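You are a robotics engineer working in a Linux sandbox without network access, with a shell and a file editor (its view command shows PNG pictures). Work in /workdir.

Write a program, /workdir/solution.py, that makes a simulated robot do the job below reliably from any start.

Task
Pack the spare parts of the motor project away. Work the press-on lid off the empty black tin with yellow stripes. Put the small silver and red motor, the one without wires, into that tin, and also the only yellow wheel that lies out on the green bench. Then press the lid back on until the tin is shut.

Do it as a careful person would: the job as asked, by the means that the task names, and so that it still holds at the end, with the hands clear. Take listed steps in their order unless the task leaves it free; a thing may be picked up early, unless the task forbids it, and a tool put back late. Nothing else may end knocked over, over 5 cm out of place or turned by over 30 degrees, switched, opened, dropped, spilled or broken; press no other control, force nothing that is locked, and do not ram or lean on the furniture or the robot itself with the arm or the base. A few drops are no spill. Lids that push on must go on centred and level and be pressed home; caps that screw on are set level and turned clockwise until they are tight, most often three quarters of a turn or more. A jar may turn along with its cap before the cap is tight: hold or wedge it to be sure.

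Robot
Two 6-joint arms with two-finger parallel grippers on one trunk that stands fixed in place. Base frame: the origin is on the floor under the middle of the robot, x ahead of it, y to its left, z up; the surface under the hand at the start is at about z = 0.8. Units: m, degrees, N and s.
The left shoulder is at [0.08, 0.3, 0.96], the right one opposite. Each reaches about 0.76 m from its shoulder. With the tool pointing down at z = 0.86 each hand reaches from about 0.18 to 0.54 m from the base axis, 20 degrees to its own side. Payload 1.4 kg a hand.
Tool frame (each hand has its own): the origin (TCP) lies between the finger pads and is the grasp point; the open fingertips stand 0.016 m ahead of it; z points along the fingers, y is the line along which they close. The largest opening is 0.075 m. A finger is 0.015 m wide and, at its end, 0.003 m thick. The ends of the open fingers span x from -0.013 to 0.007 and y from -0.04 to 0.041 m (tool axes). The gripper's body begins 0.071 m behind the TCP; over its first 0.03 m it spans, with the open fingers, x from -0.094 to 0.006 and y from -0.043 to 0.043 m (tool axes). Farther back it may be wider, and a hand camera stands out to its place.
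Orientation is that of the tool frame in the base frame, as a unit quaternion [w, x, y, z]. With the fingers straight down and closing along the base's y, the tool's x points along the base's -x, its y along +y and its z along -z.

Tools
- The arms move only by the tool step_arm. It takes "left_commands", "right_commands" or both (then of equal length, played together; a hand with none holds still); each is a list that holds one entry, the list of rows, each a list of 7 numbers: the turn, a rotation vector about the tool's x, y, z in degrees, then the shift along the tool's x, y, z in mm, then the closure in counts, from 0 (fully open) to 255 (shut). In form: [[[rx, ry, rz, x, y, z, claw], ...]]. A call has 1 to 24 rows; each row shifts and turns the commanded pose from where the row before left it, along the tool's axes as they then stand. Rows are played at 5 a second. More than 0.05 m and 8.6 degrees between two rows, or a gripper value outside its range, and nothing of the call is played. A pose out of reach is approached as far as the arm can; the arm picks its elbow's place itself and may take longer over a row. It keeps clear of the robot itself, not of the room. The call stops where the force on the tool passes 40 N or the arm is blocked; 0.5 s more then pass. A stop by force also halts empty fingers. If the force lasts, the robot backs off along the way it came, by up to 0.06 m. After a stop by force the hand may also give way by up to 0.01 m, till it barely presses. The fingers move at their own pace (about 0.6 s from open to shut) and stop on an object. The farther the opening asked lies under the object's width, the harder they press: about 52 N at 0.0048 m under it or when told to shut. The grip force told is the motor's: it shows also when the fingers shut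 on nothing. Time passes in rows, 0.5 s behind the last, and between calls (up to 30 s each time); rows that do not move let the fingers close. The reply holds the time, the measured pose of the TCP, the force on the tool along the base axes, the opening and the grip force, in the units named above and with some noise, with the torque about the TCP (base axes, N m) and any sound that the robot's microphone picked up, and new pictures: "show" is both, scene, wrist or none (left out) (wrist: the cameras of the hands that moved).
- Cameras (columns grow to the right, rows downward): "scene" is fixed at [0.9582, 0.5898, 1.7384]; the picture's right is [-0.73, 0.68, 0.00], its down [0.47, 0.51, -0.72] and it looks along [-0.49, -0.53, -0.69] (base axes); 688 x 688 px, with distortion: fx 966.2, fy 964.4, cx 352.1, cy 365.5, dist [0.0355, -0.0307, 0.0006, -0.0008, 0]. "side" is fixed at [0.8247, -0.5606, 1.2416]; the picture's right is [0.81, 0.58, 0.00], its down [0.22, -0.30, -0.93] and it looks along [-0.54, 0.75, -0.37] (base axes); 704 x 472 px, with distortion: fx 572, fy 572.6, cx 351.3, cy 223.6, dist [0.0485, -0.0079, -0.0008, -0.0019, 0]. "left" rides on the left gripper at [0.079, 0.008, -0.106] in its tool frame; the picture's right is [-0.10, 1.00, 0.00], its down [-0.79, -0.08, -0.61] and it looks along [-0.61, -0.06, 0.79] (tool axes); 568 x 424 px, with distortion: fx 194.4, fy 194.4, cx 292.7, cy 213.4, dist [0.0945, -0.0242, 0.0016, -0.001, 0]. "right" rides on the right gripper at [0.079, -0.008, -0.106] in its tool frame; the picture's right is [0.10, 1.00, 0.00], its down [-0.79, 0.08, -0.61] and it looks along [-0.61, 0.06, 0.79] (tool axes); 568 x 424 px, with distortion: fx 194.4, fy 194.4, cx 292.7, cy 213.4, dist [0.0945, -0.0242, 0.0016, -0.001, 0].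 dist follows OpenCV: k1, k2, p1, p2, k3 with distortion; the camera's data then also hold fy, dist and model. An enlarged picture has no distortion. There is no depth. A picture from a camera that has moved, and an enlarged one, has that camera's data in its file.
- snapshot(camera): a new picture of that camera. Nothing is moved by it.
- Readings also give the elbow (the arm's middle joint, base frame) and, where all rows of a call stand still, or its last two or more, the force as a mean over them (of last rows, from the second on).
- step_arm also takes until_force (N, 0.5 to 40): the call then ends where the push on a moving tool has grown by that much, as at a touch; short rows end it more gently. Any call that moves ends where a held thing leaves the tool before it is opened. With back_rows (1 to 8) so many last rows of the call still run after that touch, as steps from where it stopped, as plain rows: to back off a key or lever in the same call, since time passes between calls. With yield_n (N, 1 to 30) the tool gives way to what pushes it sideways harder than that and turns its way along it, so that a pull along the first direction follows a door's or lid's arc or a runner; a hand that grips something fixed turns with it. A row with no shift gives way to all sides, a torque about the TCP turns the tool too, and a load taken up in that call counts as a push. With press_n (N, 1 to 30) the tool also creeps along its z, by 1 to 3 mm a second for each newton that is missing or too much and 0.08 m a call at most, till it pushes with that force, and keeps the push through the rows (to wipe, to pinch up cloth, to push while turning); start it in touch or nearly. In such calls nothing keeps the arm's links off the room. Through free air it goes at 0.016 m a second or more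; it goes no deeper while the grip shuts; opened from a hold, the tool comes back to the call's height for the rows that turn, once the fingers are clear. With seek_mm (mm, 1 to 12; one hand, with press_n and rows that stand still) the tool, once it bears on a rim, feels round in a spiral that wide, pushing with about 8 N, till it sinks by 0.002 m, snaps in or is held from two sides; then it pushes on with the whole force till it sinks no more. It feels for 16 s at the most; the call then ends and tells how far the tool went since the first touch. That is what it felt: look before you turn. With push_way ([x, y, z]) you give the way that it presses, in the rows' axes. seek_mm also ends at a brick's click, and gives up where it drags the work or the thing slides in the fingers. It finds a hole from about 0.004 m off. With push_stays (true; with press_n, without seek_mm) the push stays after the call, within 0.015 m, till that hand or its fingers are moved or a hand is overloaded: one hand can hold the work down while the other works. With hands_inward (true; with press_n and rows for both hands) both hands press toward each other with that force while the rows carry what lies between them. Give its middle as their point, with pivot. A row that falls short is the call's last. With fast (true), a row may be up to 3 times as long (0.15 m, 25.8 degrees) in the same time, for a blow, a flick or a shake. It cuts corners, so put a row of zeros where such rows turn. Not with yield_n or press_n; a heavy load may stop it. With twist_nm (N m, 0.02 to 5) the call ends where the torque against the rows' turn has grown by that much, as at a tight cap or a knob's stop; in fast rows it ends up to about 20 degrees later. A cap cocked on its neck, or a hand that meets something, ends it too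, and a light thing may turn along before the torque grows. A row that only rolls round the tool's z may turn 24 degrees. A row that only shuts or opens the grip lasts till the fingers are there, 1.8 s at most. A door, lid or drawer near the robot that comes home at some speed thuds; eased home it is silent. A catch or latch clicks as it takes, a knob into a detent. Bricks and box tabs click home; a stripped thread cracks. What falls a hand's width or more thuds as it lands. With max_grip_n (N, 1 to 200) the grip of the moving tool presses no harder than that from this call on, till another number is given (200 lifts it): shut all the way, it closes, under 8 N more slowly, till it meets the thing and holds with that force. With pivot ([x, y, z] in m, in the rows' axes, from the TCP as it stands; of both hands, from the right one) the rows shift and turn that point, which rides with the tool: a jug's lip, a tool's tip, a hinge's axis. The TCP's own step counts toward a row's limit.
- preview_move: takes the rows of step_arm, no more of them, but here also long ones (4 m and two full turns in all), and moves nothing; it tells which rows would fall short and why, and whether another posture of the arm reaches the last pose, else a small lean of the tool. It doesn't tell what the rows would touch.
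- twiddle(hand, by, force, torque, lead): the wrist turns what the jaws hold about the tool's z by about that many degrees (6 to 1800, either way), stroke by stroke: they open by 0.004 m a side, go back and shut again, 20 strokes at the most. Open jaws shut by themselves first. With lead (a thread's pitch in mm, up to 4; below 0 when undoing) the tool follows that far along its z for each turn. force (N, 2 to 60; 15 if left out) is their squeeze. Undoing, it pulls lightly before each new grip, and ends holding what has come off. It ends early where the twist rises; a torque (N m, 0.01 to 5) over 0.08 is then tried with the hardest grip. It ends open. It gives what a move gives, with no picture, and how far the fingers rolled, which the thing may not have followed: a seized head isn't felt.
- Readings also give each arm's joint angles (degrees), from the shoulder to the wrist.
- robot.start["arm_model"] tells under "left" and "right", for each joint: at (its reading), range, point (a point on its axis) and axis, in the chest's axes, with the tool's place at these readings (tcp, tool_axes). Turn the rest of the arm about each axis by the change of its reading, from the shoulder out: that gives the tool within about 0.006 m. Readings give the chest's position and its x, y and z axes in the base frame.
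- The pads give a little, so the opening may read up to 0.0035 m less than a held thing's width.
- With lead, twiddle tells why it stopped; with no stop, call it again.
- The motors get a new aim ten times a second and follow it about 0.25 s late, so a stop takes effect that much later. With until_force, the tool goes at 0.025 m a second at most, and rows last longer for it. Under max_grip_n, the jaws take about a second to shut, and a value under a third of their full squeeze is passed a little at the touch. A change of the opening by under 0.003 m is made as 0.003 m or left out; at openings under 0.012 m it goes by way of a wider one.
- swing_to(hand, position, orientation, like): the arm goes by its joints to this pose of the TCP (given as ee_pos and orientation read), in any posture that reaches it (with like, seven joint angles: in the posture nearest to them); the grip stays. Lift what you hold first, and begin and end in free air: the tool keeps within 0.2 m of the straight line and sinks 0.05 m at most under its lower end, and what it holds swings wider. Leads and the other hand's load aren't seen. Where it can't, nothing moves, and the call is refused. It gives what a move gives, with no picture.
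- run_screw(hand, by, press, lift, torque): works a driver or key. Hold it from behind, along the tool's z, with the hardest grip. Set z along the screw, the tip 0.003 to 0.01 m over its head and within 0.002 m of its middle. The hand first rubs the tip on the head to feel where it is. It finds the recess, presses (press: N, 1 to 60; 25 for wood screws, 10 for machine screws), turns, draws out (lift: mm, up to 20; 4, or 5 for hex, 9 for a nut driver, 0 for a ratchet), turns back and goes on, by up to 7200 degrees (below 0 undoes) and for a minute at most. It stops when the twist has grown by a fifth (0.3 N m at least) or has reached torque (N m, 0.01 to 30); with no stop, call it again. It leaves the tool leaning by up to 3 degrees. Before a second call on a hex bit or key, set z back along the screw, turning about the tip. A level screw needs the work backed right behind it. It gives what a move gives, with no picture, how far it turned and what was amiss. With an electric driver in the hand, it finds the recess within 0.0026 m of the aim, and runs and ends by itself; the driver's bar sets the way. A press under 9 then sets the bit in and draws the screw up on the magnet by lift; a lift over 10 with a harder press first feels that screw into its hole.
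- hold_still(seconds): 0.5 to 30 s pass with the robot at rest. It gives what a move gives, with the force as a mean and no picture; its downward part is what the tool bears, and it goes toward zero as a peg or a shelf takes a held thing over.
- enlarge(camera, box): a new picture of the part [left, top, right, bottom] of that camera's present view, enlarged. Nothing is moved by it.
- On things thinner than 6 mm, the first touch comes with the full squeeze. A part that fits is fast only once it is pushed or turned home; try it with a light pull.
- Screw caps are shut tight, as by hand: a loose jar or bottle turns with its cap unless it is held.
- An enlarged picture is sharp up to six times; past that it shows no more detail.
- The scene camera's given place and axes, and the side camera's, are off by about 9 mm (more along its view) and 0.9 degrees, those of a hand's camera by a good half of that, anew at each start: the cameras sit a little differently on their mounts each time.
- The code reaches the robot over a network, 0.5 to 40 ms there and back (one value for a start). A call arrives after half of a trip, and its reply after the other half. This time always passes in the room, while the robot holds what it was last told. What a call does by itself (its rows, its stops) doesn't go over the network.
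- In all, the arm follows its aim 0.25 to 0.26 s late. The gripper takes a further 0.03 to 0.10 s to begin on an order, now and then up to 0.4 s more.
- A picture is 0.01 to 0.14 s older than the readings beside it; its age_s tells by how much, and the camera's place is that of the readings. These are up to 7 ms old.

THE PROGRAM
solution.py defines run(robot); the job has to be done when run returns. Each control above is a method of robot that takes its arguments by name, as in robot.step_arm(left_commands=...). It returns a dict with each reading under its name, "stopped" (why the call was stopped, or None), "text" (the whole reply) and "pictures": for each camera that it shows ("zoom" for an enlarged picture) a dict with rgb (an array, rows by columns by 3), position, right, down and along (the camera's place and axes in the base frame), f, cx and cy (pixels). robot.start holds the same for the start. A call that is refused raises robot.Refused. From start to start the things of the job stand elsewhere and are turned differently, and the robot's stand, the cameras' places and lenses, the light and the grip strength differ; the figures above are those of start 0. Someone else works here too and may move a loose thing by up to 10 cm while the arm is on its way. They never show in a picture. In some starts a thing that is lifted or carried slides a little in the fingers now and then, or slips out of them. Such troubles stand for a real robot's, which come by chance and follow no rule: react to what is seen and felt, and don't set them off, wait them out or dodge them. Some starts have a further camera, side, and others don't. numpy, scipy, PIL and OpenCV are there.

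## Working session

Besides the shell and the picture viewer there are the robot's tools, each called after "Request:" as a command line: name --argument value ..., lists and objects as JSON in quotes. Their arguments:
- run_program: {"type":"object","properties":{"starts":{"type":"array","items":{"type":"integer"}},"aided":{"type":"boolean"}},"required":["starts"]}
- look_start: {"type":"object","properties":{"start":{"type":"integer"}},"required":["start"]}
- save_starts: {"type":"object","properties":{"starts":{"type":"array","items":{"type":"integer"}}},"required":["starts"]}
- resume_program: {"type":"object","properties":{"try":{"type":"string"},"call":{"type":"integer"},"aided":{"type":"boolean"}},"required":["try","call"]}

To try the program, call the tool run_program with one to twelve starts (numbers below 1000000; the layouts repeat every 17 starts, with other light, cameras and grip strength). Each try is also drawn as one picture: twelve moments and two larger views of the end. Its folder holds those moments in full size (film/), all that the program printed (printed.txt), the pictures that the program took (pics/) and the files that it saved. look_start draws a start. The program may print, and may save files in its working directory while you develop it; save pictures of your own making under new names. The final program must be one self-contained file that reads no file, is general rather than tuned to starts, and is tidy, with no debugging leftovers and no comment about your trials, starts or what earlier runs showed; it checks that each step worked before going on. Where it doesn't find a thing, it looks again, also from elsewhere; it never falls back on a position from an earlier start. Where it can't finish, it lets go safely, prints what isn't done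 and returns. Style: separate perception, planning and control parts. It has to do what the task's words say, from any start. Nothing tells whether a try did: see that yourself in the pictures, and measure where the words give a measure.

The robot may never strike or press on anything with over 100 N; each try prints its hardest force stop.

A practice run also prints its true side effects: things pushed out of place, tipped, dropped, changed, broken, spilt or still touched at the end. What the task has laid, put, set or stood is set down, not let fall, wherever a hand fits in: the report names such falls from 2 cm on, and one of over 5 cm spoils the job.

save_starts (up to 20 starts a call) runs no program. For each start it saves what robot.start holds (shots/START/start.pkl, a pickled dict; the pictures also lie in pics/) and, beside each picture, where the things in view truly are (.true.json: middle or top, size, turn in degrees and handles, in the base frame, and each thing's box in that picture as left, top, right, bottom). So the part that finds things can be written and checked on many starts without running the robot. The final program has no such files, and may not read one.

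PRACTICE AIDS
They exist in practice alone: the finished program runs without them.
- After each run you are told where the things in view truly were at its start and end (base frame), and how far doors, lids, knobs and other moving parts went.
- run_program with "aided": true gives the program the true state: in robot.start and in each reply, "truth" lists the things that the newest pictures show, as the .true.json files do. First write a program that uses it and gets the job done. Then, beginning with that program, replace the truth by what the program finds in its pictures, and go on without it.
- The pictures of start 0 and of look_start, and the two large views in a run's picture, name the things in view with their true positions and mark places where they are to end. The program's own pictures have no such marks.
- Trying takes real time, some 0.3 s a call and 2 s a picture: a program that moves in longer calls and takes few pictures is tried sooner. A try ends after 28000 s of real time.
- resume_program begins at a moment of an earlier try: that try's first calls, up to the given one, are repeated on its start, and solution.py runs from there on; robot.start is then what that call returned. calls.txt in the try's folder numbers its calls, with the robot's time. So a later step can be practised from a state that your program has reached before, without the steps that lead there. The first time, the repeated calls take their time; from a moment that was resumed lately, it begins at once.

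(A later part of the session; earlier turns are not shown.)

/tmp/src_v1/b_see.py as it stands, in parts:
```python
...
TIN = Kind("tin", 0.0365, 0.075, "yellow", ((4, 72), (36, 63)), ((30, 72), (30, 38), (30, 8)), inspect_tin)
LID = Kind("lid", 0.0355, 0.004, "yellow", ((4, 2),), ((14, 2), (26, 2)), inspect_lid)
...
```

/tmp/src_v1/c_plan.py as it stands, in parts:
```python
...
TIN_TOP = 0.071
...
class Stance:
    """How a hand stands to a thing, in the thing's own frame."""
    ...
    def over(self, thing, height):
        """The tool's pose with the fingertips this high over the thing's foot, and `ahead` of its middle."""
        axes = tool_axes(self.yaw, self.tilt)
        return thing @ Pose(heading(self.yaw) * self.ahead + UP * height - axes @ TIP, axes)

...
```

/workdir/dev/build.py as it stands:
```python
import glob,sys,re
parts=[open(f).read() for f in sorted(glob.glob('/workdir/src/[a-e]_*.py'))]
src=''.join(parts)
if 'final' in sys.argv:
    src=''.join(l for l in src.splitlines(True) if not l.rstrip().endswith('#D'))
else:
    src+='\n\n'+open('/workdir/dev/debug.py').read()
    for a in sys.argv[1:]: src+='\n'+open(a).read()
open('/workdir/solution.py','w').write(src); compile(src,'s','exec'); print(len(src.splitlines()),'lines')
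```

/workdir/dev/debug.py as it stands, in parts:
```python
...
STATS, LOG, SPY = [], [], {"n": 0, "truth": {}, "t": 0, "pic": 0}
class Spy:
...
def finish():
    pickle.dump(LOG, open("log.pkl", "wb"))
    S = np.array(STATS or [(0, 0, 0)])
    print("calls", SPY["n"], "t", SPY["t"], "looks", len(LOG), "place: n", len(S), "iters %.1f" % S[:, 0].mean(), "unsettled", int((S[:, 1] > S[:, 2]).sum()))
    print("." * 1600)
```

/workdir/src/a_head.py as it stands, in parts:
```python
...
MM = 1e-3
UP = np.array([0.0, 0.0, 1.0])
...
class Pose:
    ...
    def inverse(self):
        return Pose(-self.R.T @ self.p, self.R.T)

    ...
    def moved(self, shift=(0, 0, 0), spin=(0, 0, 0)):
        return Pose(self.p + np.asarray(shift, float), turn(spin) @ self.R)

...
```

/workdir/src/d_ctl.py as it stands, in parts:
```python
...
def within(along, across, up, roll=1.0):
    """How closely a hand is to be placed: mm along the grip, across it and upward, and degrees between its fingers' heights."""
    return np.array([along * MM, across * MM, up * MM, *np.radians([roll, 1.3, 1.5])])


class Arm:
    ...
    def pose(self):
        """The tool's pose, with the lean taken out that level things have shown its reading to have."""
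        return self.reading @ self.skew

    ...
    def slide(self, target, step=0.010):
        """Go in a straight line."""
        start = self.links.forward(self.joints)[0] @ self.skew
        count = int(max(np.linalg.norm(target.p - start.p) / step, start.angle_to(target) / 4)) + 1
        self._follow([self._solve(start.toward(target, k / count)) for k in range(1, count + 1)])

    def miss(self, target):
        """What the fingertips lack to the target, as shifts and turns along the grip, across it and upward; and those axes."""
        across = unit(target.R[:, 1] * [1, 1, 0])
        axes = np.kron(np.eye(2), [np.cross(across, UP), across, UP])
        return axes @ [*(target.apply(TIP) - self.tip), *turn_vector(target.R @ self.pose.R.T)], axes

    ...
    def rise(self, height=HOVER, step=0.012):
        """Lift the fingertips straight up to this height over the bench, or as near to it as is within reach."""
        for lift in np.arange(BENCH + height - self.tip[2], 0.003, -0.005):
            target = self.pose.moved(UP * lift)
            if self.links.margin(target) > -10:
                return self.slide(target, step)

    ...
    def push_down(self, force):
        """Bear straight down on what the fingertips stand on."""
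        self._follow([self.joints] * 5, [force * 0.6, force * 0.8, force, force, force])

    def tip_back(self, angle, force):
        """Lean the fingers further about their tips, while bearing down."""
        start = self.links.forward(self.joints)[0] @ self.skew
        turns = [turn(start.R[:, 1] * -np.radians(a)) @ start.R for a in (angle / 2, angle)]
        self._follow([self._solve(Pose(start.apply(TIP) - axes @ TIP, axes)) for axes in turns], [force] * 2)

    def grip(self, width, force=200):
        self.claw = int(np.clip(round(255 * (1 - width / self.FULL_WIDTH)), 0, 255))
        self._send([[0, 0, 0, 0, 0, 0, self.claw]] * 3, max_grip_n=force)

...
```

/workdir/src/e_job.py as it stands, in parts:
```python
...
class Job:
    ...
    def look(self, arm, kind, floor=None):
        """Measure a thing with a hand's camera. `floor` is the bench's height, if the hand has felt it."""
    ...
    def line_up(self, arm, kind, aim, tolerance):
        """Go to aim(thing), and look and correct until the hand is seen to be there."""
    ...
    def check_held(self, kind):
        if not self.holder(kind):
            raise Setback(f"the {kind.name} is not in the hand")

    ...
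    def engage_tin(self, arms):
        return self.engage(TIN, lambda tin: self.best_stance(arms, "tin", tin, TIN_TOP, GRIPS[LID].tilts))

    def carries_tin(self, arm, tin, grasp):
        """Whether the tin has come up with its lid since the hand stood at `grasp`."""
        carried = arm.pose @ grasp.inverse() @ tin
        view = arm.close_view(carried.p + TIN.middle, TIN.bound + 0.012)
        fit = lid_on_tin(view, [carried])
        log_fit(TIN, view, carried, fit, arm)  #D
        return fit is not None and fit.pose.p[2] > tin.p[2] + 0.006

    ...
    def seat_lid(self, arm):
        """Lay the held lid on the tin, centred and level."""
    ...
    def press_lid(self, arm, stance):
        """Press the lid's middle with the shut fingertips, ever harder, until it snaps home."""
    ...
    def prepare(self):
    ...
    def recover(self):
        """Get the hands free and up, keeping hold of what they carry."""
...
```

Request:
run_program --starts '[4,0,1,5]'

```text
start 4: the program ran to its end; ended at 486 s after 505 calls; force stops 0; side effects: none; picture: runs/033_start4/film.png
truly, at the start (base frame, m): empty wax polish tin middle [0.389, 0.058, 0.835], turned 91.0 degrees; spare motor middle [0.415, -0.152, 0.808], turned -90.0 degrees; push-on toy wheel middle [0.403, 0.174, 0.803], turned -45.0 degrees; red spare motor shaft middle [0.415, -0.171, 0.807], turned to 0.0 degrees (shut 0.0, open 360.0); white motor lead middle [0.564, -0.252, 0.809]; lolly stick middle [0.503, 0.425, 0.801], turned -92.0 degrees; blue motor lead middle [0.583, -0.256, 0.809]; wood offcut middle [0.53, -0.44, 0.805], turned -75.0 degrees; wired motor middle [0.575, -0.223, 0.808], turned 90.0 degrees; lolly stick middle [0.525, 0.44, 0.801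], turned -87.0 degrees; hot glue stick middle [0.579, 0.381, 0.803], turned -171.0 degrees; hot glue stick middle [0.596, 0.365, 0.803], turned 177.0 degrees; sawn pine block middle [0.6, -0.385, 0.81], turned 5.0 degrees; lid middle [0.389, 0.058, 0.873], turned 91.0 degrees; hot glue stick middle [0.617, 0.37, 0.803], turned 4.0 degrees; wood offcut middle [0.515, -0.53, 0.805], turned -35.0 degrees
truly, at the end (base frame, m): empty wax polish tin middle [0.387, 0.056, 0.835], turned 95.0 degrees; spare motor middle [0.415, -0.152, 0.808], turned -90.0 degrees; push-on toy wheel middle [0.403, 0.174, 0.803], turned -45.0 degrees; lid middle [0.381, 0.06, 0.873], turned 94.0 degrees; toy phone bottle middle [0.568, -0.003, 0.81], turned 87.0 degrees; stalked bottle cap middle [0.571, -0.064, 0.81], turned 89.0 degrees; wood offcut middle [0.53, -0.44, 0.805], turned -75.0 degrees; red spare motor shaft middle [0.415, -0.171, 0.807], turned to 0.0 degrees (shut 0.0, open 360.0); ringed propeller middle [0.569, -0.083, 0.816], turned -90.0 degrees; wood offcut middle [0.515, -0.53, 0.805], turned -35.0 degrees; white motor lead middle [0.564, -0.252, 0.809]; notched wooden stick middle [0.648, -0.001, 0.809], turned -90.0 degrees; sawn pine block middle [0.6, -0.385, 0.81], turned 5.0 degrees; blue motor lead middle [0.583, -0.256, 0.809]; wired motor middle [0.575, -0.223, 0.808], turned 90.0 degrees; red push-in terminal middle [0.657, -0.309, 0.809], turned to 0.0 degrees (shut 0.0, open 90.0)
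truly, parts that move: red spare motor shaft turns from 0 (shut) to 360 (open) degrees: 0 at the start, 0 to 0 on the way, 0 at the end; red push-in terminal turns from 0 (shut) to 90 (open) degrees: 0 at the start, 0 to 0 on the way, 0 at the end; black push-in terminal turns from 0 (shut) to 90 (open) degrees: 0 at the start, 0 to 0 on the way, 0 at the end; battery box switch slides from 0 (shut) to 8 (open) mm: -0 at the start, -0 to -0 on the way, -0 at the end; pinwheel pin turns from 0 (shut) to 360 (open) degrees: 0 at the start, 0 to 0 on the way, 0 at the end
p tin h 70.0 err [ 0.1 -2.2  0.3] [-0.  -0.2 -0.1]
[467]     see tin #83 [389.8  67.5 798.3] lean 0.0 rim 90 band 100 foot 98 flank 100 dot 100
[467]   line_up tin h 70.5 err [ 0.6 -0.3 -0.2] [ 0.1  0.  -0.1]
[467]   pry h 70.3 seen 70.5
[474]   pry w 69.6 push 69.6 full 68.4 tip 68.4 tip 68.4 tip 68.4 tip 68.4 
[480]     see tin #84 [390.1  67.9 798.2] lean 0.0 rim 98 band 100 foot 98 flank 100 dot 100
[480]   line_up tin h 70.6 err [-1.   0.3 -0.5] [ 0.1  0.  -0.1]
[480]   pry h 70.1 seen 70.6
[483]   pry w 70.5 push 70.5 full 70.2 
[491]     see tin #85 [389.8  67.3 798.6] lean 0.1 rim 88 band 100 foot 98 flank 100 dot 100
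[491]   line_up tin h 70.2 err [ 0.9 -0.7  0.6] [-0.1 -0.3 -0. ]
[491]   pry h 70.8 seen 70.2
[498]   pry w 69.6 push 69.6 full 68.4 tip 68.4 tip 68.4 tip 68.4 tip 68.4 
SETBACK the lid does not come off
calls 505 t 486.1 looks 78 place: n 50 iters 2.7 unsettled 1
................................................................................................................................................................................................................................................................................................................................................................................................................................................................................................................................................................................................................................................................................................................................................................................................................................................................................................................................................................................................................................................................................................................................................................................................................................................................................................................................................................................................................................................................................................................................................................................................................................................................

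start 0: the program ran to its end; ended at 636 s after 687 calls; force stops 0; side effects: none; picture: runs/033_start0/film.png
truly, at the start (base frame, m): empty wax polish tin middle [0.455, 0.015, 0.835], turned -75.0 degrees; spare motor middle [0.515, -0.152, 0.808], turned -90.0 degrees; push-on toy wheel middle [0.524, 0.12, 0.803], turned -104.0 degrees; lolly stick middle [0.603, 0.425, 0.801], turned -92.0 degrees; white motor lead middle [0.664, -0.252, 0.809]; wood offcut middle [0.63, -0.44, 0.805], turned -75.0 degrees; lolly stick middle [0.625, 0.44, 0.801], turned -87.0 degrees; lid middle [0.455, 0.015, 0.873], turned -75.0 degrees; wired motor middle [0.675, -0.223, 0.808], turned 90.0 degrees; blue motor lead middle [0.683, -0.256, 0.809]; hot glue stick middle [0.679, 0.381, 0.803], turned -171.0 degrees; hot glue stick middle [0.696, 0.365, 0.803], turned 177.0 degrees; sawn pine block middle [0.7, -0.385, 0.81], turned 5.0 degrees; wood offcut middle [0.615, -0.53, 0.805], turned -35.0 degrees; hot glue stick middle [0.717, 0.37, 0.803], turned 4.0 degrees; ringed propeller middle [0.669, -0.083, 0.816], turned -90.0 degrees
truly, at the end (base frame, m): empty wax polish tin middle [0.456, 0.009, 0.835], turned -61.0 degrees; spare motor middle [0.515, -0.152, 0.808], turned -90.0 degrees; push-on toy wheel middle [0.524, 0.12, 0.803], turned -104.0 degrees; lid middle [0.456, 0.009, 0.873], turned -73.0 degrees; toy phone bottle middle [0.668, -0.003, 0.81], turned 87.0 degrees; stalked bottle cap middle [0.671, -0.064, 0.81], turned 89.0 degrees; ringed propeller middle [0.669, -0.083, 0.816], turned -90.0 degrees; notched wooden stick middle [0.748, -0.001, 0.809], turned -90.0 degrees; wired motor middle [0.675, -0.223, 0.808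], turned 90.0 degrees; wood offcut middle [0.63, -0.44, 0.805], turned -75.0 degrees; white motor lead middle [0.664, -0.252, 0.809]; wood offcut middle [0.615, -0.53, 0.805], turned -35.0 degrees; blue motor lead middle [0.683, -0.256, 0.809]; sawn pine block middle [0.7, -0.385, 0.81], turned 5.0 degrees; black push-in terminal middle [0.757, -0.291, 0.809], turned to 0.0 degrees (shut 0.0, open 90.0); sanding block middle [0.66, -0.63, 0.815], turned -10.0 degrees
truly, parts that move: black push-in terminal turns from 0 (shut) to 90 (open) degrees: 0 at the start, 0 to 0 on the way, 0 at the end; red push-in terminal turns from 0 (shut) to 90 (open) degrees: 0 at the start, 0 to 0 on the way, 0 at the end; red spare motor shaft turns from 0 (shut) to 360 (open) degrees: 0 at the start, 0 to 0 on the way, 0 at the end; pinwheel pin turns from 0 (shut) to 360 (open) degrees: 0 at the start, 0 to 0 on the way, 0 at the end; wired motor shaft turns from 0 (shut) to 360 (open) degrees: 0 at the start, 0 to 0 on the way, 0 at the end
band 100 foot 95 flank 91 mouth 100
[652]   line_up tin h 96.2 err [0.8 0.6 2.8] [ 0.2 -0.8  0. ]
[659]     see tin #94 [454.   16.3 799.1] lean 0.1 rim 100 band 100 foot 93 flank 94 mouth 88
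[659]   line_up tin h 81.7 err [-0.8  0.4 -0.7] [-0.  -0.2  0. ]
[660]     see lid #95 [454.4  15.7 882. ] lean 0.3 loose_dot 100 loose_top 90 loose_foot 26
[660]   lid in hand [-3.11 -0.47 15.95] 0.2987420808131058
[668]     touch z [ 1.7  0.  -2.2 -3.5 -3.8 -3.8] xy [ 0.2 -0.6] [ 1.2 -0.8] eased [ 0.1 -0.3 -1.4]
[668]   seated [ 0.12 -0.31 73.55] 0.0684
[671]     see tin #96 [453.5  16.1 799.7] lean 0.1 rim 99 band 100 foot 93 flank 89 dot 100
[671]   before press [ 0.67 -0.43  0.79]
[681]     touch z [ 2.1 -2.8 -4.1 -4.2 -4.4] xy [ 0.8 -0.2] [-0.2 -0.2] eased [-0.  -0.1 -3.7]
[682]   press 12 
[683]   press 18 snap
[686] RECLOSED snap
calls 687 t 636.0 looks 89 place: n 61 iters 3.6 unsettled 3
................................................................................................................................................................................................................................................................................................................................................................................................................................................................................................................................................................................................................................................................................................................................................................................................................................................................................................................................................................................................................................................................................................................................................................................................................................................................................................................................................................................................................................................................................................................................................................................................................................................................

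start 1: the program ran to its end; ended at 297 s after 330 calls; force stops 0; side effects: none; picture: runs/033_start1/film.png
truly, at the start (base frame, m): empty wax polish tin middle [0.416, -0.048, 0.835], turned 78.0 degrees; spare motor middle [0.515, -0.102, 0.808], turned -90.0 degrees; push-on toy wheel middle [0.561, 0.326, 0.803], turned 132.0 degrees; lid middle [0.416, -0.048, 0.873], turned 78.0 degrees; wood offcut middle [0.63, -0.39, 0.805], turned -75.0 degrees; lolly stick middle [0.603, 0.475, 0.801], turned -92.0 degrees; white motor lead middle [0.664, -0.202, 0.809]; wood offcut middle [0.615, -0.48, 0.805], turned -35.0 degrees; blue motor lead middle [0.683, -0.206, 0.809]; lolly stick middle [0.625, 0.49, 0.801], turned -87.0 degrees; sawn pine block middle [0.7, -0.335, 0.81], turned 5.0 degrees; wired motor middle [0.675, -0.173, 0.808], turned 90.0 degrees; hot glue stick middle [0.679, 0.431, 0.803], turned -171.0 degrees; hot glue stick middle [0.696, 0.415, 0.803], turned 177.0 degrees; hot glue stick middle [0.717, 0.42, 0.803], turned 4.0 degrees; red push-in terminal middle [0.757, -0.259, 0.809], turned to 0.0 degrees (shut 0.0, open 90.0)
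truly, at the end (base frame, m): empty wax polish tin middle [0.421, -0.047, 0.835], turned 79.0 degrees; spare motor middle [0.515, -0.102, 0.808], turned -90.0 degrees; push-on toy wheel middle [0.561, 0.326, 0.803], turned 132.0 degrees; lid middle [0.421, -0.047, 0.873], turned 65.0 degrees; ringed propeller middle [0.669, -0.033, 0.816], turned -90.0 degrees; stalked bottle cap middle [0.671, -0.014, 0.81], turned 89.0 degrees; toy phone bottle middle [0.668, 0.047, 0.81], turned 87.0 degrees; wired motor middle [0.675, -0.173, 0.808], turned 90.0 degrees; white motor lead middle [0.664, -0.202, 0.809]; blue motor lead middle [0.683, -0.206, 0.809]; lolly stick middle [0.603, 0.475, 0.801], turned -92.0 degrees; lolly stick middle [0.625, 0.49, 0.801], turned -87.0 degrees; notched wooden stick middle [0.748, 0.049, 0.809], turned -90.0 degrees; hot glue stick middle [0.679, 0.431, 0.803], turned -171.0 degrees; hot glue stick middle [0.696, 0.415, 0.803], turned 177.0 degrees; black push-in terminal middle [0.757, -0.241, 0.809], turned to 0.0 degrees (shut 0.0, open 90.0)
truly, parts that move: red push-in terminal turns from 0 (shut) to 90 (open) degrees: 0 at the start, 0 to 0 on the way, 0 at the end; black push-in terminal turns from 0 (shut) to 90 (open) degrees: 0 at the start, 0 to 0 on the way, 0 at the end; battery box switch slides from 0 (shut) to 8 (open) mm: -0 at the start, -0 to -0 on the way, -0 at the end; red spare motor shaft turns from 0 (shut) to 360 (open) degrees: 0 at the start, 0 to 0 on the way, 0 at the end
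100 band 100 foot 98 flank 98 mouth 100
[297]   line_up tin h 97.2 err [-0.2  1.4  0.6] [-0.1 -0.7  0.1]
[300]     see tin #67 [420.  -46.9 803.8] lean 0.2 rim 87 band 100 foot 98 flank 98 mouth 95
[300]   line_up tin h 82.4 err [-0.4  0.3 -2.6] [-0.1  0.1 -0. ]
[301]     see lid #68 [420.3 -46.5 889.3] lean 0.2 loose_dot 100 loose_top 100 loose_foot 38
[301]   lid in hand [-7.48 -0.09 15.73] 0.22016942019644367
[312]     touch z [-0.  -0.7 -2.7 -3.  -3.2] xy [-0.3  0.4] [0.8 1.8] eased [ 1.2  1.2 -2.4]
[312]   seated [ 1.23  1.21 72.65] 0.0685
[315]     see tin #69 [421.4 -46.  804.8] lean 0.1 rim 100 band 100 foot 98 flank 98 dot 100
[315]   before press [0.6  0.19 0.79]
[324]     touch z [ 4.1  0.1 -3.1 -4.3 -4.6 -4.8] xy [1.7 1.3] [1.5 1.4] eased [ 1.2  1.5 -3.8]
[325]   press 12 
[326]   press 18 snap
[329] RECLOSED snap
calls 330 t 296.7 looks 62 place: n 33 iters 2.4 unsettled 0
.............................................................................................................................................................................................................................................................................................................................................................................................................................................................................................................................................................................................................................................................................................................................................................................................................................................................................................................................................................................................................................................................................................................................................................................................................................................................................................................................................................................................................................................................................................................................................................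...................................................................................................

start 5: the program ran to its end; ended at 474 s after 515 calls; force stops 0; side effects: none; picture: runs/033_start5/film.png
truly, at the start (base frame, m): empty wax polish tin middle [0.412, 0.15, 0.835], turned 4.0 degrees; spare motor middle [0.415, -0.102, 0.808], turned -90.0 degrees; push-on toy wheel middle [0.448, 0.243, 0.803], turned -22.0 degrees; lid middle [0.412, 0.15, 0.873], turned 4.0 degrees; wood offcut middle [0.53, -0.39, 0.805], turned -75.0 degrees; sawn pine block middle [0.6, -0.335, 0.81], turned 5.0 degrees; lolly stick middle [0.503, 0.475, 0.801], turned -92.0 degrees; wood offcut middle [0.515, -0.48, 0.805], turned -35.0 degrees; wired motor middle [0.575, -0.173, 0.808], turned 90.0 degrees; hot glue stick middle [0.579, 0.431, 0.803], turned -171.0 degrees; lolly stick middle [0.525, 0.49, 0.801], turned -87.0 degrees; hot glue stick middle [0.596, 0.415, 0.803], turned 177.0 degrees; hot glue stick middle [0.617, 0.42, 0.803], turned 4.0 degrees; red push-in terminal middle [0.657, -0.259, 0.809], turned to 0.0 degrees (shut 0.0, open 90.0); black push-in terminal middle [0.657, -0.241, 0.809], turned to 0.0 degrees (shut 0.0, open 90.0); battery box switch middle [0.676, -0.25, 0.83], slid to -0.0 (shut 0.0, open 0.008)
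truly, at the end (base frame, m): empty wax polish tin middle [0.377, 0.156, 0.835], turned 13.0 degrees; spare motor middle [0.415, -0.102, 0.808], turned -90.0 degrees; push-on toy wheel middle [0.448, 0.243, 0.803], turned -22.0 degrees; lid middle [0.377, 0.156, 0.873], turned 13.0 degrees; toy phone bottle middle [0.568, 0.047, 0.81], turned 87.0 degrees; wood offcut middle [0.53, -0.39, 0.805], turned -75.0 degrees; wood offcut middle [0.515, -0.48, 0.805], turned -35.0 degrees; stalked bottle cap middle [0.571, -0.014, 0.81], turned 89.0 degrees; ringed propeller middle [0.569, -0.033, 0.816], turned -90.0 degrees; pinwheel pin middle [0.569, -0.033, 0.816], turned to 0.0 degrees (shut 0.0, open 360.0); sawn pine block middle [0.6, -0.335, 0.81], turned 5.0 degrees; notched wooden stick middle [0.648, 0.049, 0.809], turned -90.0 degrees; sanding block middle [0.56, -0.58, 0.815], turned -10.0 degrees; wired motor middle [0.575, -0.173, 0.808], turned 90.0 degrees; wood offcut middle [0.625, -0.47, 0.804], turned 5.0 degrees; hot glue stick middle [0.596, 0.415, 0.803], turned 177.0 degrees
truly, parts that move: red push-in terminal turns from 0 (shut) to 90 (open) degrees: 0 at the start, 0 to 0 on the way, 0 at the end; black push-in terminal turns from 0 (shut) to 90 (open) degrees: 0 at the start, 0 to 0 on the way, 0 at the end; battery box switch slides from 0 (shut) to 8 (open) mm: -0 at the start, -0 to -0 on the way, -0 at the end; red spare motor shaft turns from 0 (shut) to 360 (open) degrees: 0 at the start, 0 to 0 on the way, 0 at the end; pinwheel pin turns from 0 (shut) to 360 (open) degrees: 0 at the start, 0 to 0 on the way, 0 at the end
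nd 100 foot 90 flank 59 mouth 92
[479]   line_up tin h 102.6 err [-0.7 -1.4 -1.9] [ 0.4 -0.6  0. ]
[485]     see tin #96 [376.3 156.3 801.5] lean 0.2 rim 98 band 100 foot 95 flank 61 mouth 80
[485]   line_up tin h 82.3 err [0.8 0.3 0.4] [-0.3 -0.4 -0.3]
[486]     see lid #97 [375.5 156.5 884.3] lean 1.9 loose_dot 72 loose_top 100 loose_foot 97
[486]   lid in hand [-1.04 -0.75 15.89] 1.89826006774701
[496]     touch z [-1.1 -2.7 -3.  -3.8 -4.  -4.3] xy [-1.1 -0.3] [ 0.7 -0.1] eased [ 0.3 -0.7 -2.9]
[496]   seated [ 0.26 -0.66 72.08] 0.0684
[499]     see tin #98 [375.7 155.7 801.7] lean 0.1 rim 97 band 100 foot 95 flank 61 dot 100
[499]   before press [ 0.88 -0.4   0.54]
[509]     touch z [ 1.  -1.  -3.1 -4.5 -4.8 -5.1] xy [ 1.7 -0.6] [ 2.3 -2.3] eased [ 1.9 -2.1 -3.8]
[510]   press 12 
[511]   press 18 snap
[514] RECLOSED snap
calls 515 t 474.0 looks 91 place: n 56 iters 2.1 unsettled 0
.............................................................................................................................................................................................................................................................................................................................................................................................................................................................................................................................................................................................................................................................................................................................................................................................................................................................................................................................................................................................................................................................................................................................................................................................................................................................................................................................................................................................................................................................................................................................................................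...................................................................................................
```

```bash
cd /workdir; for s in 4 0 1 5; do echo "== $s"; grep "pry\|SETBACK\|OPEN\|RECLOSED\|before press\|seated" runs/033_start$s/printed.txt | sed 's/^\[[0-9]*\] *//; s/pry //; s/held tilt \(....\).*/\1/' | awk '/^h /{printf "%s ", $0; next} /^OPEN|^seated|^before/{printf "%s; ", $0; next} {print}' | cut -c1-170; done
```

```text
== 4
h 70.3 seen 70.1 w 70.5 push 70.5 full 70.2 
h 71.0 seen 71.0 w 69.9 push 70.2 full 68.4 pop
OPEN True 19.3; seated [ 1.48 -0.63 70.93] 0.0684; before press [ 0.44 -0.29  1.63]; RECLOSED snap
h 70.3 seen 70.5 w 70.2 push 69.9 full 68.4 pop
OPEN True 19.8; seated [ 0.39 -1.11 72.74] 0.0684; before press [ 0.04 -0.16  1.72]; RECLOSED snap
h 70.3 seen 69.8 w 69.6 push 69.6 full 68.7 pop
OPEN True 19.5; seated [ 0.8  -1.37 72.69] 0.0684; before press [ 0.11 -0.02  1.74]; RECLOSED snap
h 70.3 seen 70.4 w 69.0 push 69.3 full 68.4 tip 68.4 pop
OPEN True 24.6; seated [ 2.8  -0.87 71.63] 0.0684; before press [2.27 0.61 0.13]; RECLOSED 
h 70.3 seen 70.6 w 70.5 push 70.5 full 70.2 
h 71.0 seen 70.9 w 69.6 push 69.6 full 68.4 tip 68.4 tip 68.4 tip 68.4 tip 68.4 
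h 70.8 seen 70.8 w 70.5 push 70.5 full 70.2 
h 71.5 seen 71.3 w 69.0 push 69.0 full 68.4 tip 68.4 tip 68.4 tip 68.4 tip 68.4 
h 71.3 seen 70.8 w 69.0 push 69.0 full 68.4 tip 68.4 tip 68.4 tip 68.4 tip 68.4 
h 71.1 seen 71.1 w 69.0 push 69.0 full 68.4 tip 68.4 tip 68.4 tip 68.4 tip 68.4 
h 70.9 seen 70.9 w 69.0 push 69.0 full 68.4 tip 68.4 tip 68.4 tip 68.4 tip 68.4 
h 70.7 seen 70.9 w 69.0 push 69.0 full 68.4 tip 68.4 tip 68.4 tip 68.4 tip 68.4 
h 70.5 seen 70.6 w 69.6 push 69.6 full 68.4 tip 68.4 tip 68.4 tip 68.4 tip 68.4 
h 70.3 seen 70.5 w 69.6 push 69.6 full 68.4 tip 68.4 tip 68.4 tip 68.4 tip 68.4 
h 70.1 seen 70.6 w 70.5 push 70.5 full 70.2 
h 70.8 seen 70.2 w 69.6 push 69.6 full 68.4 tip 68.4 tip 68.4 tip 68.4 tip 68.4 
SETBACK the lid does not come off
== 0
h 70.3 seen 70.5 w 70.2 push 70.2 full 69.1 tip 69.1 tip 69.1 tip 69.1 tip 68.8 
h 70.1 seen 70.8 w 70.2 push 70.6 full 69.8 pop
relatched popsnap
h 69.9 seen 69.7 w 70.2 push 70.9 full 69.1 pop
OPEN True 18.5; seated [ 0.4  -0.7  72.13] 0.0691; before press [ 0.46 -0.55  0.74]; RECLOSED snap
h 70.3 seen 70.4 w 70.6 push 70.9 full 70.6 
h 71.0 seen 70.9 w 70.2 push 70.2 full 68.8 tip 68.8 tip 68.8 tip 68.8 tip 68.8 
h 70.8 seen 71.4 w 69.8 push 69.8 full 69.1 tip 69.1 tip 69.1 tip 69.1 tip 68.8 
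h 70.6 seen 70.4 w 69.8 push 69.8 full 69.1 tip 69.1 tip 69.1 tip 69.1 tip 69.1 
h 70.4 seen 70.0 w 70.2 push 70.6 full 68.8 tip 68.4 pop
OPEN True 23.5; seated [ 0.74 -1.73 72.42] 0.0684; before press [ 0.3  -0.38  0.84]; RECLOSED snap
h 70.3 seen 70.3 w 69.5 push 69.8 full 69.1 tip 69.1 tip 69.1 tip 69.1 tip 69.1 
h 70.1 seen 70.5 w 69.8 push 69.8 full 68.8 tip 68.8 tip 68.8 tip 68.8 tip 68.8 
h 69.9 seen 69.5 w 70.9 push 71.3 full 70.6 
h 70.6 seen 70.5 w 70.2 push 70.9 full 68.8 tip 68.8 pop
OPEN True 23.2; seated [ 0.4  -0.41 72.19] 0.0688; before press [ 0.32 -0.41  0.76]; RECLOSED snap
h 70.3 seen 70.9 w 69.8 push 69.8 full 69.5 tip 69.1 tip 69.1 tip 69.1 tip 69.1 
h 70.1 seen 70.1 w 69.8 push 69.8 full 69.1 tip 69.1 tip 69.1 tip 69.1 tip 68.8 
h 69.9 seen 70.2 w 69.8 push 70.2 full 69.5 tip 69.5 tip 69.5 tip 69.5 tip 69.5 
h 69.7 seen 70.3 w 69.8 push 69.8 full 68.8 tip 68.8 tip 68.8 tip 68.8 tip 68.8 
h 69.5 seen 69.1 w 70.2 push 69.8 full 69.1 tip 68.8 tip 68.8 tip 68.8 tip 68.8 
h 69.3 seen 70.0 w 70.2 push 69.8 full 69.1 tip 69.1 tip 69.1 tip 69.1 tip 69.1 
h 69.1 seen 69.8 w 70.2 push 69.8 full 69.1 tip 69.1 tip 69.1 tip 69.1 tip 69.1 
h 68.9 seen 68.7 w 69.5 push 70.2 full 68.8 tip 68.8 tip 68.8 tip 68.8 tip 68.8 
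h 68.7 seen 68.6 w 69.8 push 69.5 full 68.8 tip 68.8 tip 68.8 tip 68.8 tip 68.8 
h 68.5 seen 68.2 w 70.9 push 71.3 full 70.6 
h 69.2 seen 69.2 w 70.2 push 70.6 full 68.8 tip 68.8 tip 68.8 tip 68.8 tip 68.8 
h 69.0 seen 68.9 w 71.3 push 71.3 full 70.6 
SETBACK the lid does not come off
h 70.3 seen 70.3 w 69.1 push 69.5 full 68.8 tip 68.4 pop
OPEN True 24.0; seated [ 0.12 -0.31 73.55] 0.0684; before press [ 0.67 -0.43  0.79]; RECLOSED snap
== 1
h 70.3 seen 70.4 w 70.3 push 70.0 full 68.5 pop
OPEN True 19.2; seated [ 0.91  1.19 72.28] 0.0685; before press [0.53 0.35 0.77]; RECLOSED snap
h 70.3 seen 70.9 w 70.0 push 70.0 full 68.5 pop
OPEN True 19.2; seated [-0.08  0.94 72.49] 0.0685; before press [0.41 0.25 0.74]; RECLOSED snap
h 70.3 seen 70.8 w 70.5 push 70.5 full 70.3 
h 71.0 seen 70.7 w 70.5 push 70.3 full 68.5 pop
OPEN True 19.1; seated [ 0.62 -0.01 72.45] 0.0685; before press [0.28 0.4  0.78]; RECLOSED snap
h 70.3 seen 70.4 w 69.5 push 70.0 full 69.0 tip 69.0 tip 69.0 tip 69.0 tip 68.8 
h 70.1 seen 69.5 SETBACK the right arm was stopped: stopped in row 5 (right hand): the held thing left the tool; the commanded pose is now the measured one
h 70.3 seen 70.6 w 69.8 push 69.8 full 68.8 tip 68.5 pop
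OPEN True 22.8; seated [ 1.23  1.21 72.65] 0.0685; before press [0.6  0.19 0.79]; RECLOSED snap
== 5
h 70.3 seen 70.6 w 70.1 push 70.6 full 68.4 pop
OPEN True 19.4; seated [-1.14  0.13 72.12] 0.0684; before press [-1.89  0.6   1.1 ]; RECLOSED snap
h 70.3 seen 70.7 w 69.4 push 69.4 full 68.6 tip 68.6 tip 68.6 tip 68.6 tip 68.6 
h 70.1 seen 69.6 w 69.6 push 69.6 full 68.4 tip 68.4 pop
relatched pop
h 69.9 seen 69.6 w 69.8 push 69.6 full 68.9 tip 68.9 tip 68.9 tip 68.9 tip 68.9 
h 69.7 seen 70.1 w 70.1 push 69.8 full 69.1 pop
relatched pop
h 69.5 seen 68.9 w 70.1 push 69.6 full 68.9 tip 68.9 tip 68.9 tip 68.9 tip 68.9 
h 69.3 seen 69.4 w 70.3 push 69.6 full 68.9 tip 68.6 tip 68.9 tip 68.9 tip 68.6 
h 69.1 seen 68.8 w 70.8 push 70.8 full 70.3 
h 69.8 seen 69.5 w 70.6 push 70.8 full 70.3 
h 70.5 seen 70.5 w 70.6 push 70.8 full 70.3 
h 71.2 seen 71.4 w 69.8 push 69.8 full 68.4 pop
OPEN True 18.3; seated [-0.18 -0.62 73.2 ] 0.0684; before press [ 0.88 -0.19  0.47]; RECLOSED snap
h 70.3 seen 70.2 w 70.6 push 70.6 full 70.3 
h 71.0 seen 71.1 w 69.6 push 69.6 full 68.4 pop
OPEN True 19.3; seated [ 1.15  0.29 72.03] 0.0684; before press [ 0.5  -0.34  0.67]; RECLOSED snap
h 70.3 seen 70.3 w 70.6 push 70.6 full 70.3 
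h 71.0 seen 71.1 w 69.8 push 69.8 full 68.4 pop
OPEN True 19.2; seated [ 1.22  0.29 72.49] 0.0684; before press [ 0.63 -0.35  0.69]; RECLOSED snap
h 70.3 seen 70.8 w 70.6 push 70.6 full 70.1 
h 71.0 seen 71.0 w 69.6 push 69.6 full 68.4 pop
relatched popsnap
h 70.8 seen 70.9 w 69.6 push 69.6 full 68.4 pop
OPEN True 19.3; seated [ 0.26 -0.66 72.08] 0.0684; before press [ 0.88 -0.4   0.54]; RECLOSED snap
```

```bash
cd /workdir; cat > dev/x3.py <<'EOF'

def run(robot):
    robot=Spy(robot); job=Job(robot)
    job.prepare()
    rng=np.random.default_rng(int(abs(robot.start['left_ee_pos'][0])*1e4))
    arm,st0=job.engage_tin(job.arms)
    H={8:0.0706,20:0.0703,32:0.0703}
    combos=[(t,a) for t in H for a in (-1.5,1,3.5)]*3
    rng.shuffle(combos)
    for tilt,ahead in combos:
      try:
        tilt=int(tilt)
        st=Stance(st0.yaw+rng.uniform(-12,12),tilt,ahead*MM)
        arm.grip(0.075); arm.rise(0.09)
        job.line_up(arm,TIN,lambda t:st.over(t,0.084),within(1,0.7,2,0.5))
        for k in range(4):
            h=H[tilt]+ahead*MM*np.tan(np.radians(tilt))
            job.line_up(arm,TIN,lambda t:st.over(t,h),within(0.8,0.8,0.4,0.3))
            tin,before=job.known[TIN],arm.pose; arm.sounds=''
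            e,_=arm.miss(st.over(tin,h)); T=SPY['truth']
            s='X tilt %d ahead %.1f x %.1f eff %.1f ph %d %d'%(tilt,ahead,ahead-e[0]/MM,(H[tilt]-e[2]+e[0]*np.tan(np.radians(tilt)))/MM,(T['empty wax polish tin']['yaw']-st.yaw)%360,(T['lid']['yaw']-st.yaw)%360)
            arm.grip(0.063,8); s+=' w %.1f'%(arm.width/MM)
            if arm.width<0.066:
                print(s,'OVER'); arm.grip(0.075); H[tilt]-=0.0008; continue
            arm.push_down(10); s+=' push %.1f dz %.1f'%(arm.width/MM,(arm.pose.p-before.p)[2]/MM)
            arm.grip(0.063); s+=' full %.1f'%(arm.width/MM); res='FULL' if 'pop' in arm.sounds else None
            if not res and arm.width>0.0698:
                print(s,'BODY'); arm.grip(0.075); arm.slide(before.moved(UP*0.004)); H[tilt]+=0.0005; continue
            for name,a in (('B5',5),('B10',5),('F0',-10),('F8',-8)):
                if not res:
                    arm.tip_back(a,10)
                    if 'pop' in arm.sounds: res=name
            H[tilt]-=0.0001
            s+=' end %.1f'%(arm.width/MM)
            if res:
                grasp=arm.pose
                arm.load,arm.load_pose=LID,grasp.inverse()@tin.moved(UP*TIN_TOP)
                arm.slide(grasp.moved(UP*0.020),0.004); job.check_held(LID)
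                if 'snap' not in arm.sounds and not job.carries_tin(arm,tin,grasp):
                    print(s,res,'OFF'); arm.rise(); job.look(arm,TIN); st2=job.seat_lid(arm); job.press_lid(arm,st2); print('RECLOSED',arm.sounds)
                    for _ in range(3):
                        if 'snap' in arm.sounds: break
                        job.line_up(arm,TIN,lambda t:st.over(t,0.084),within(1,0.7,2,0.5)); job.line_up(arm,TIN,lambda t:st.over(t,0.067),within(1,0.7,2,0.5))
                        arm.grip(0.063,20); arm.grip(0.075); arm.rise(0.095); job.press_lid(arm,st2); print('RECLOSED AGAIN',arm.sounds)
                    break
                arm.load=None; arm.slide(grasp,0.004); print(s,res,'RELATCH',arm.sounds)
            else: print(s,'NONE')
            arm.grip(0.075); arm.slide(before.moved(UP*0.004)); break
      except Setback as e:
        print('SETBACK',e); job.recover(); job.known.pop(TIN,None); job.engage_tin([arm])
    arm.rise(); finish()
EOF
python3 dev/build.py dev/x3.py; grep "see tin\|pry w\|relatched\|RECLOSED\|seated" runs/033_start5/printed.txt | awk '/see tin/{gsub(/[\[\]]/,""); printf "(%d,%d) ", $5,$6; next}{print $2,$3,$NF}' | cut -c1-150 | head -40
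```

```text
1537 lines
(420,137) (411,151) (411,152) (411,151) (410,150) (410,149) pry w pop
(0,0) (410,149) (410,151) (411,151) (410,150) (409,149) seated [-1.14 0.0684
(409,149) RECLOSED snap snap
(410,150) (410,150) (410,151) (410,150) pry w 68.6
(410,150) pry w pop
(397,156) pry relatched pop
(402,153) (403,151) pry w 68.9
(402,152) pry w pop
(390,157) pry relatched pop
(391,156) (392,155) pry w 68.9
(391,155) pry w 68.6
(389,156) pry w 70.3
(390,155) pry w 70.3
(389,154) (389,153) pry w 70.3
(389,154) pry w pop
(0,0) (390,154) (389,154) (388,155) (389,154) seated [-0.18 0.0684
(387,154) RECLOSED snap snap
(387,156) (388,156) (388,155) (388,155) pry w 70.3
(388,154) pry w pop
(0,0) (388,155) (388,155) (387,154) (387,154) seated [ 0.0684
(387,155) RECLOSED snap snap
(388,156) (388,155) (387,154) (387,153) (387,154) pry w 70.3
(387,155) pry w pop
(0,0) (386,155) (386,154) (385,153) (385,153) seated [ 0.0684
(385,154) RECLOSED snap snap
(385,154) (385,153) (385,153) (385,153) pry w 70.1
(385,153) pry w pop
pry relatched popsnap
(377,157) (378,157) (377,157) pry w pop
(0,0) (377,158) (376,156) (376,156) (376,156) seated [ 0.0684
(375,155) RECLOSED snap snap
```

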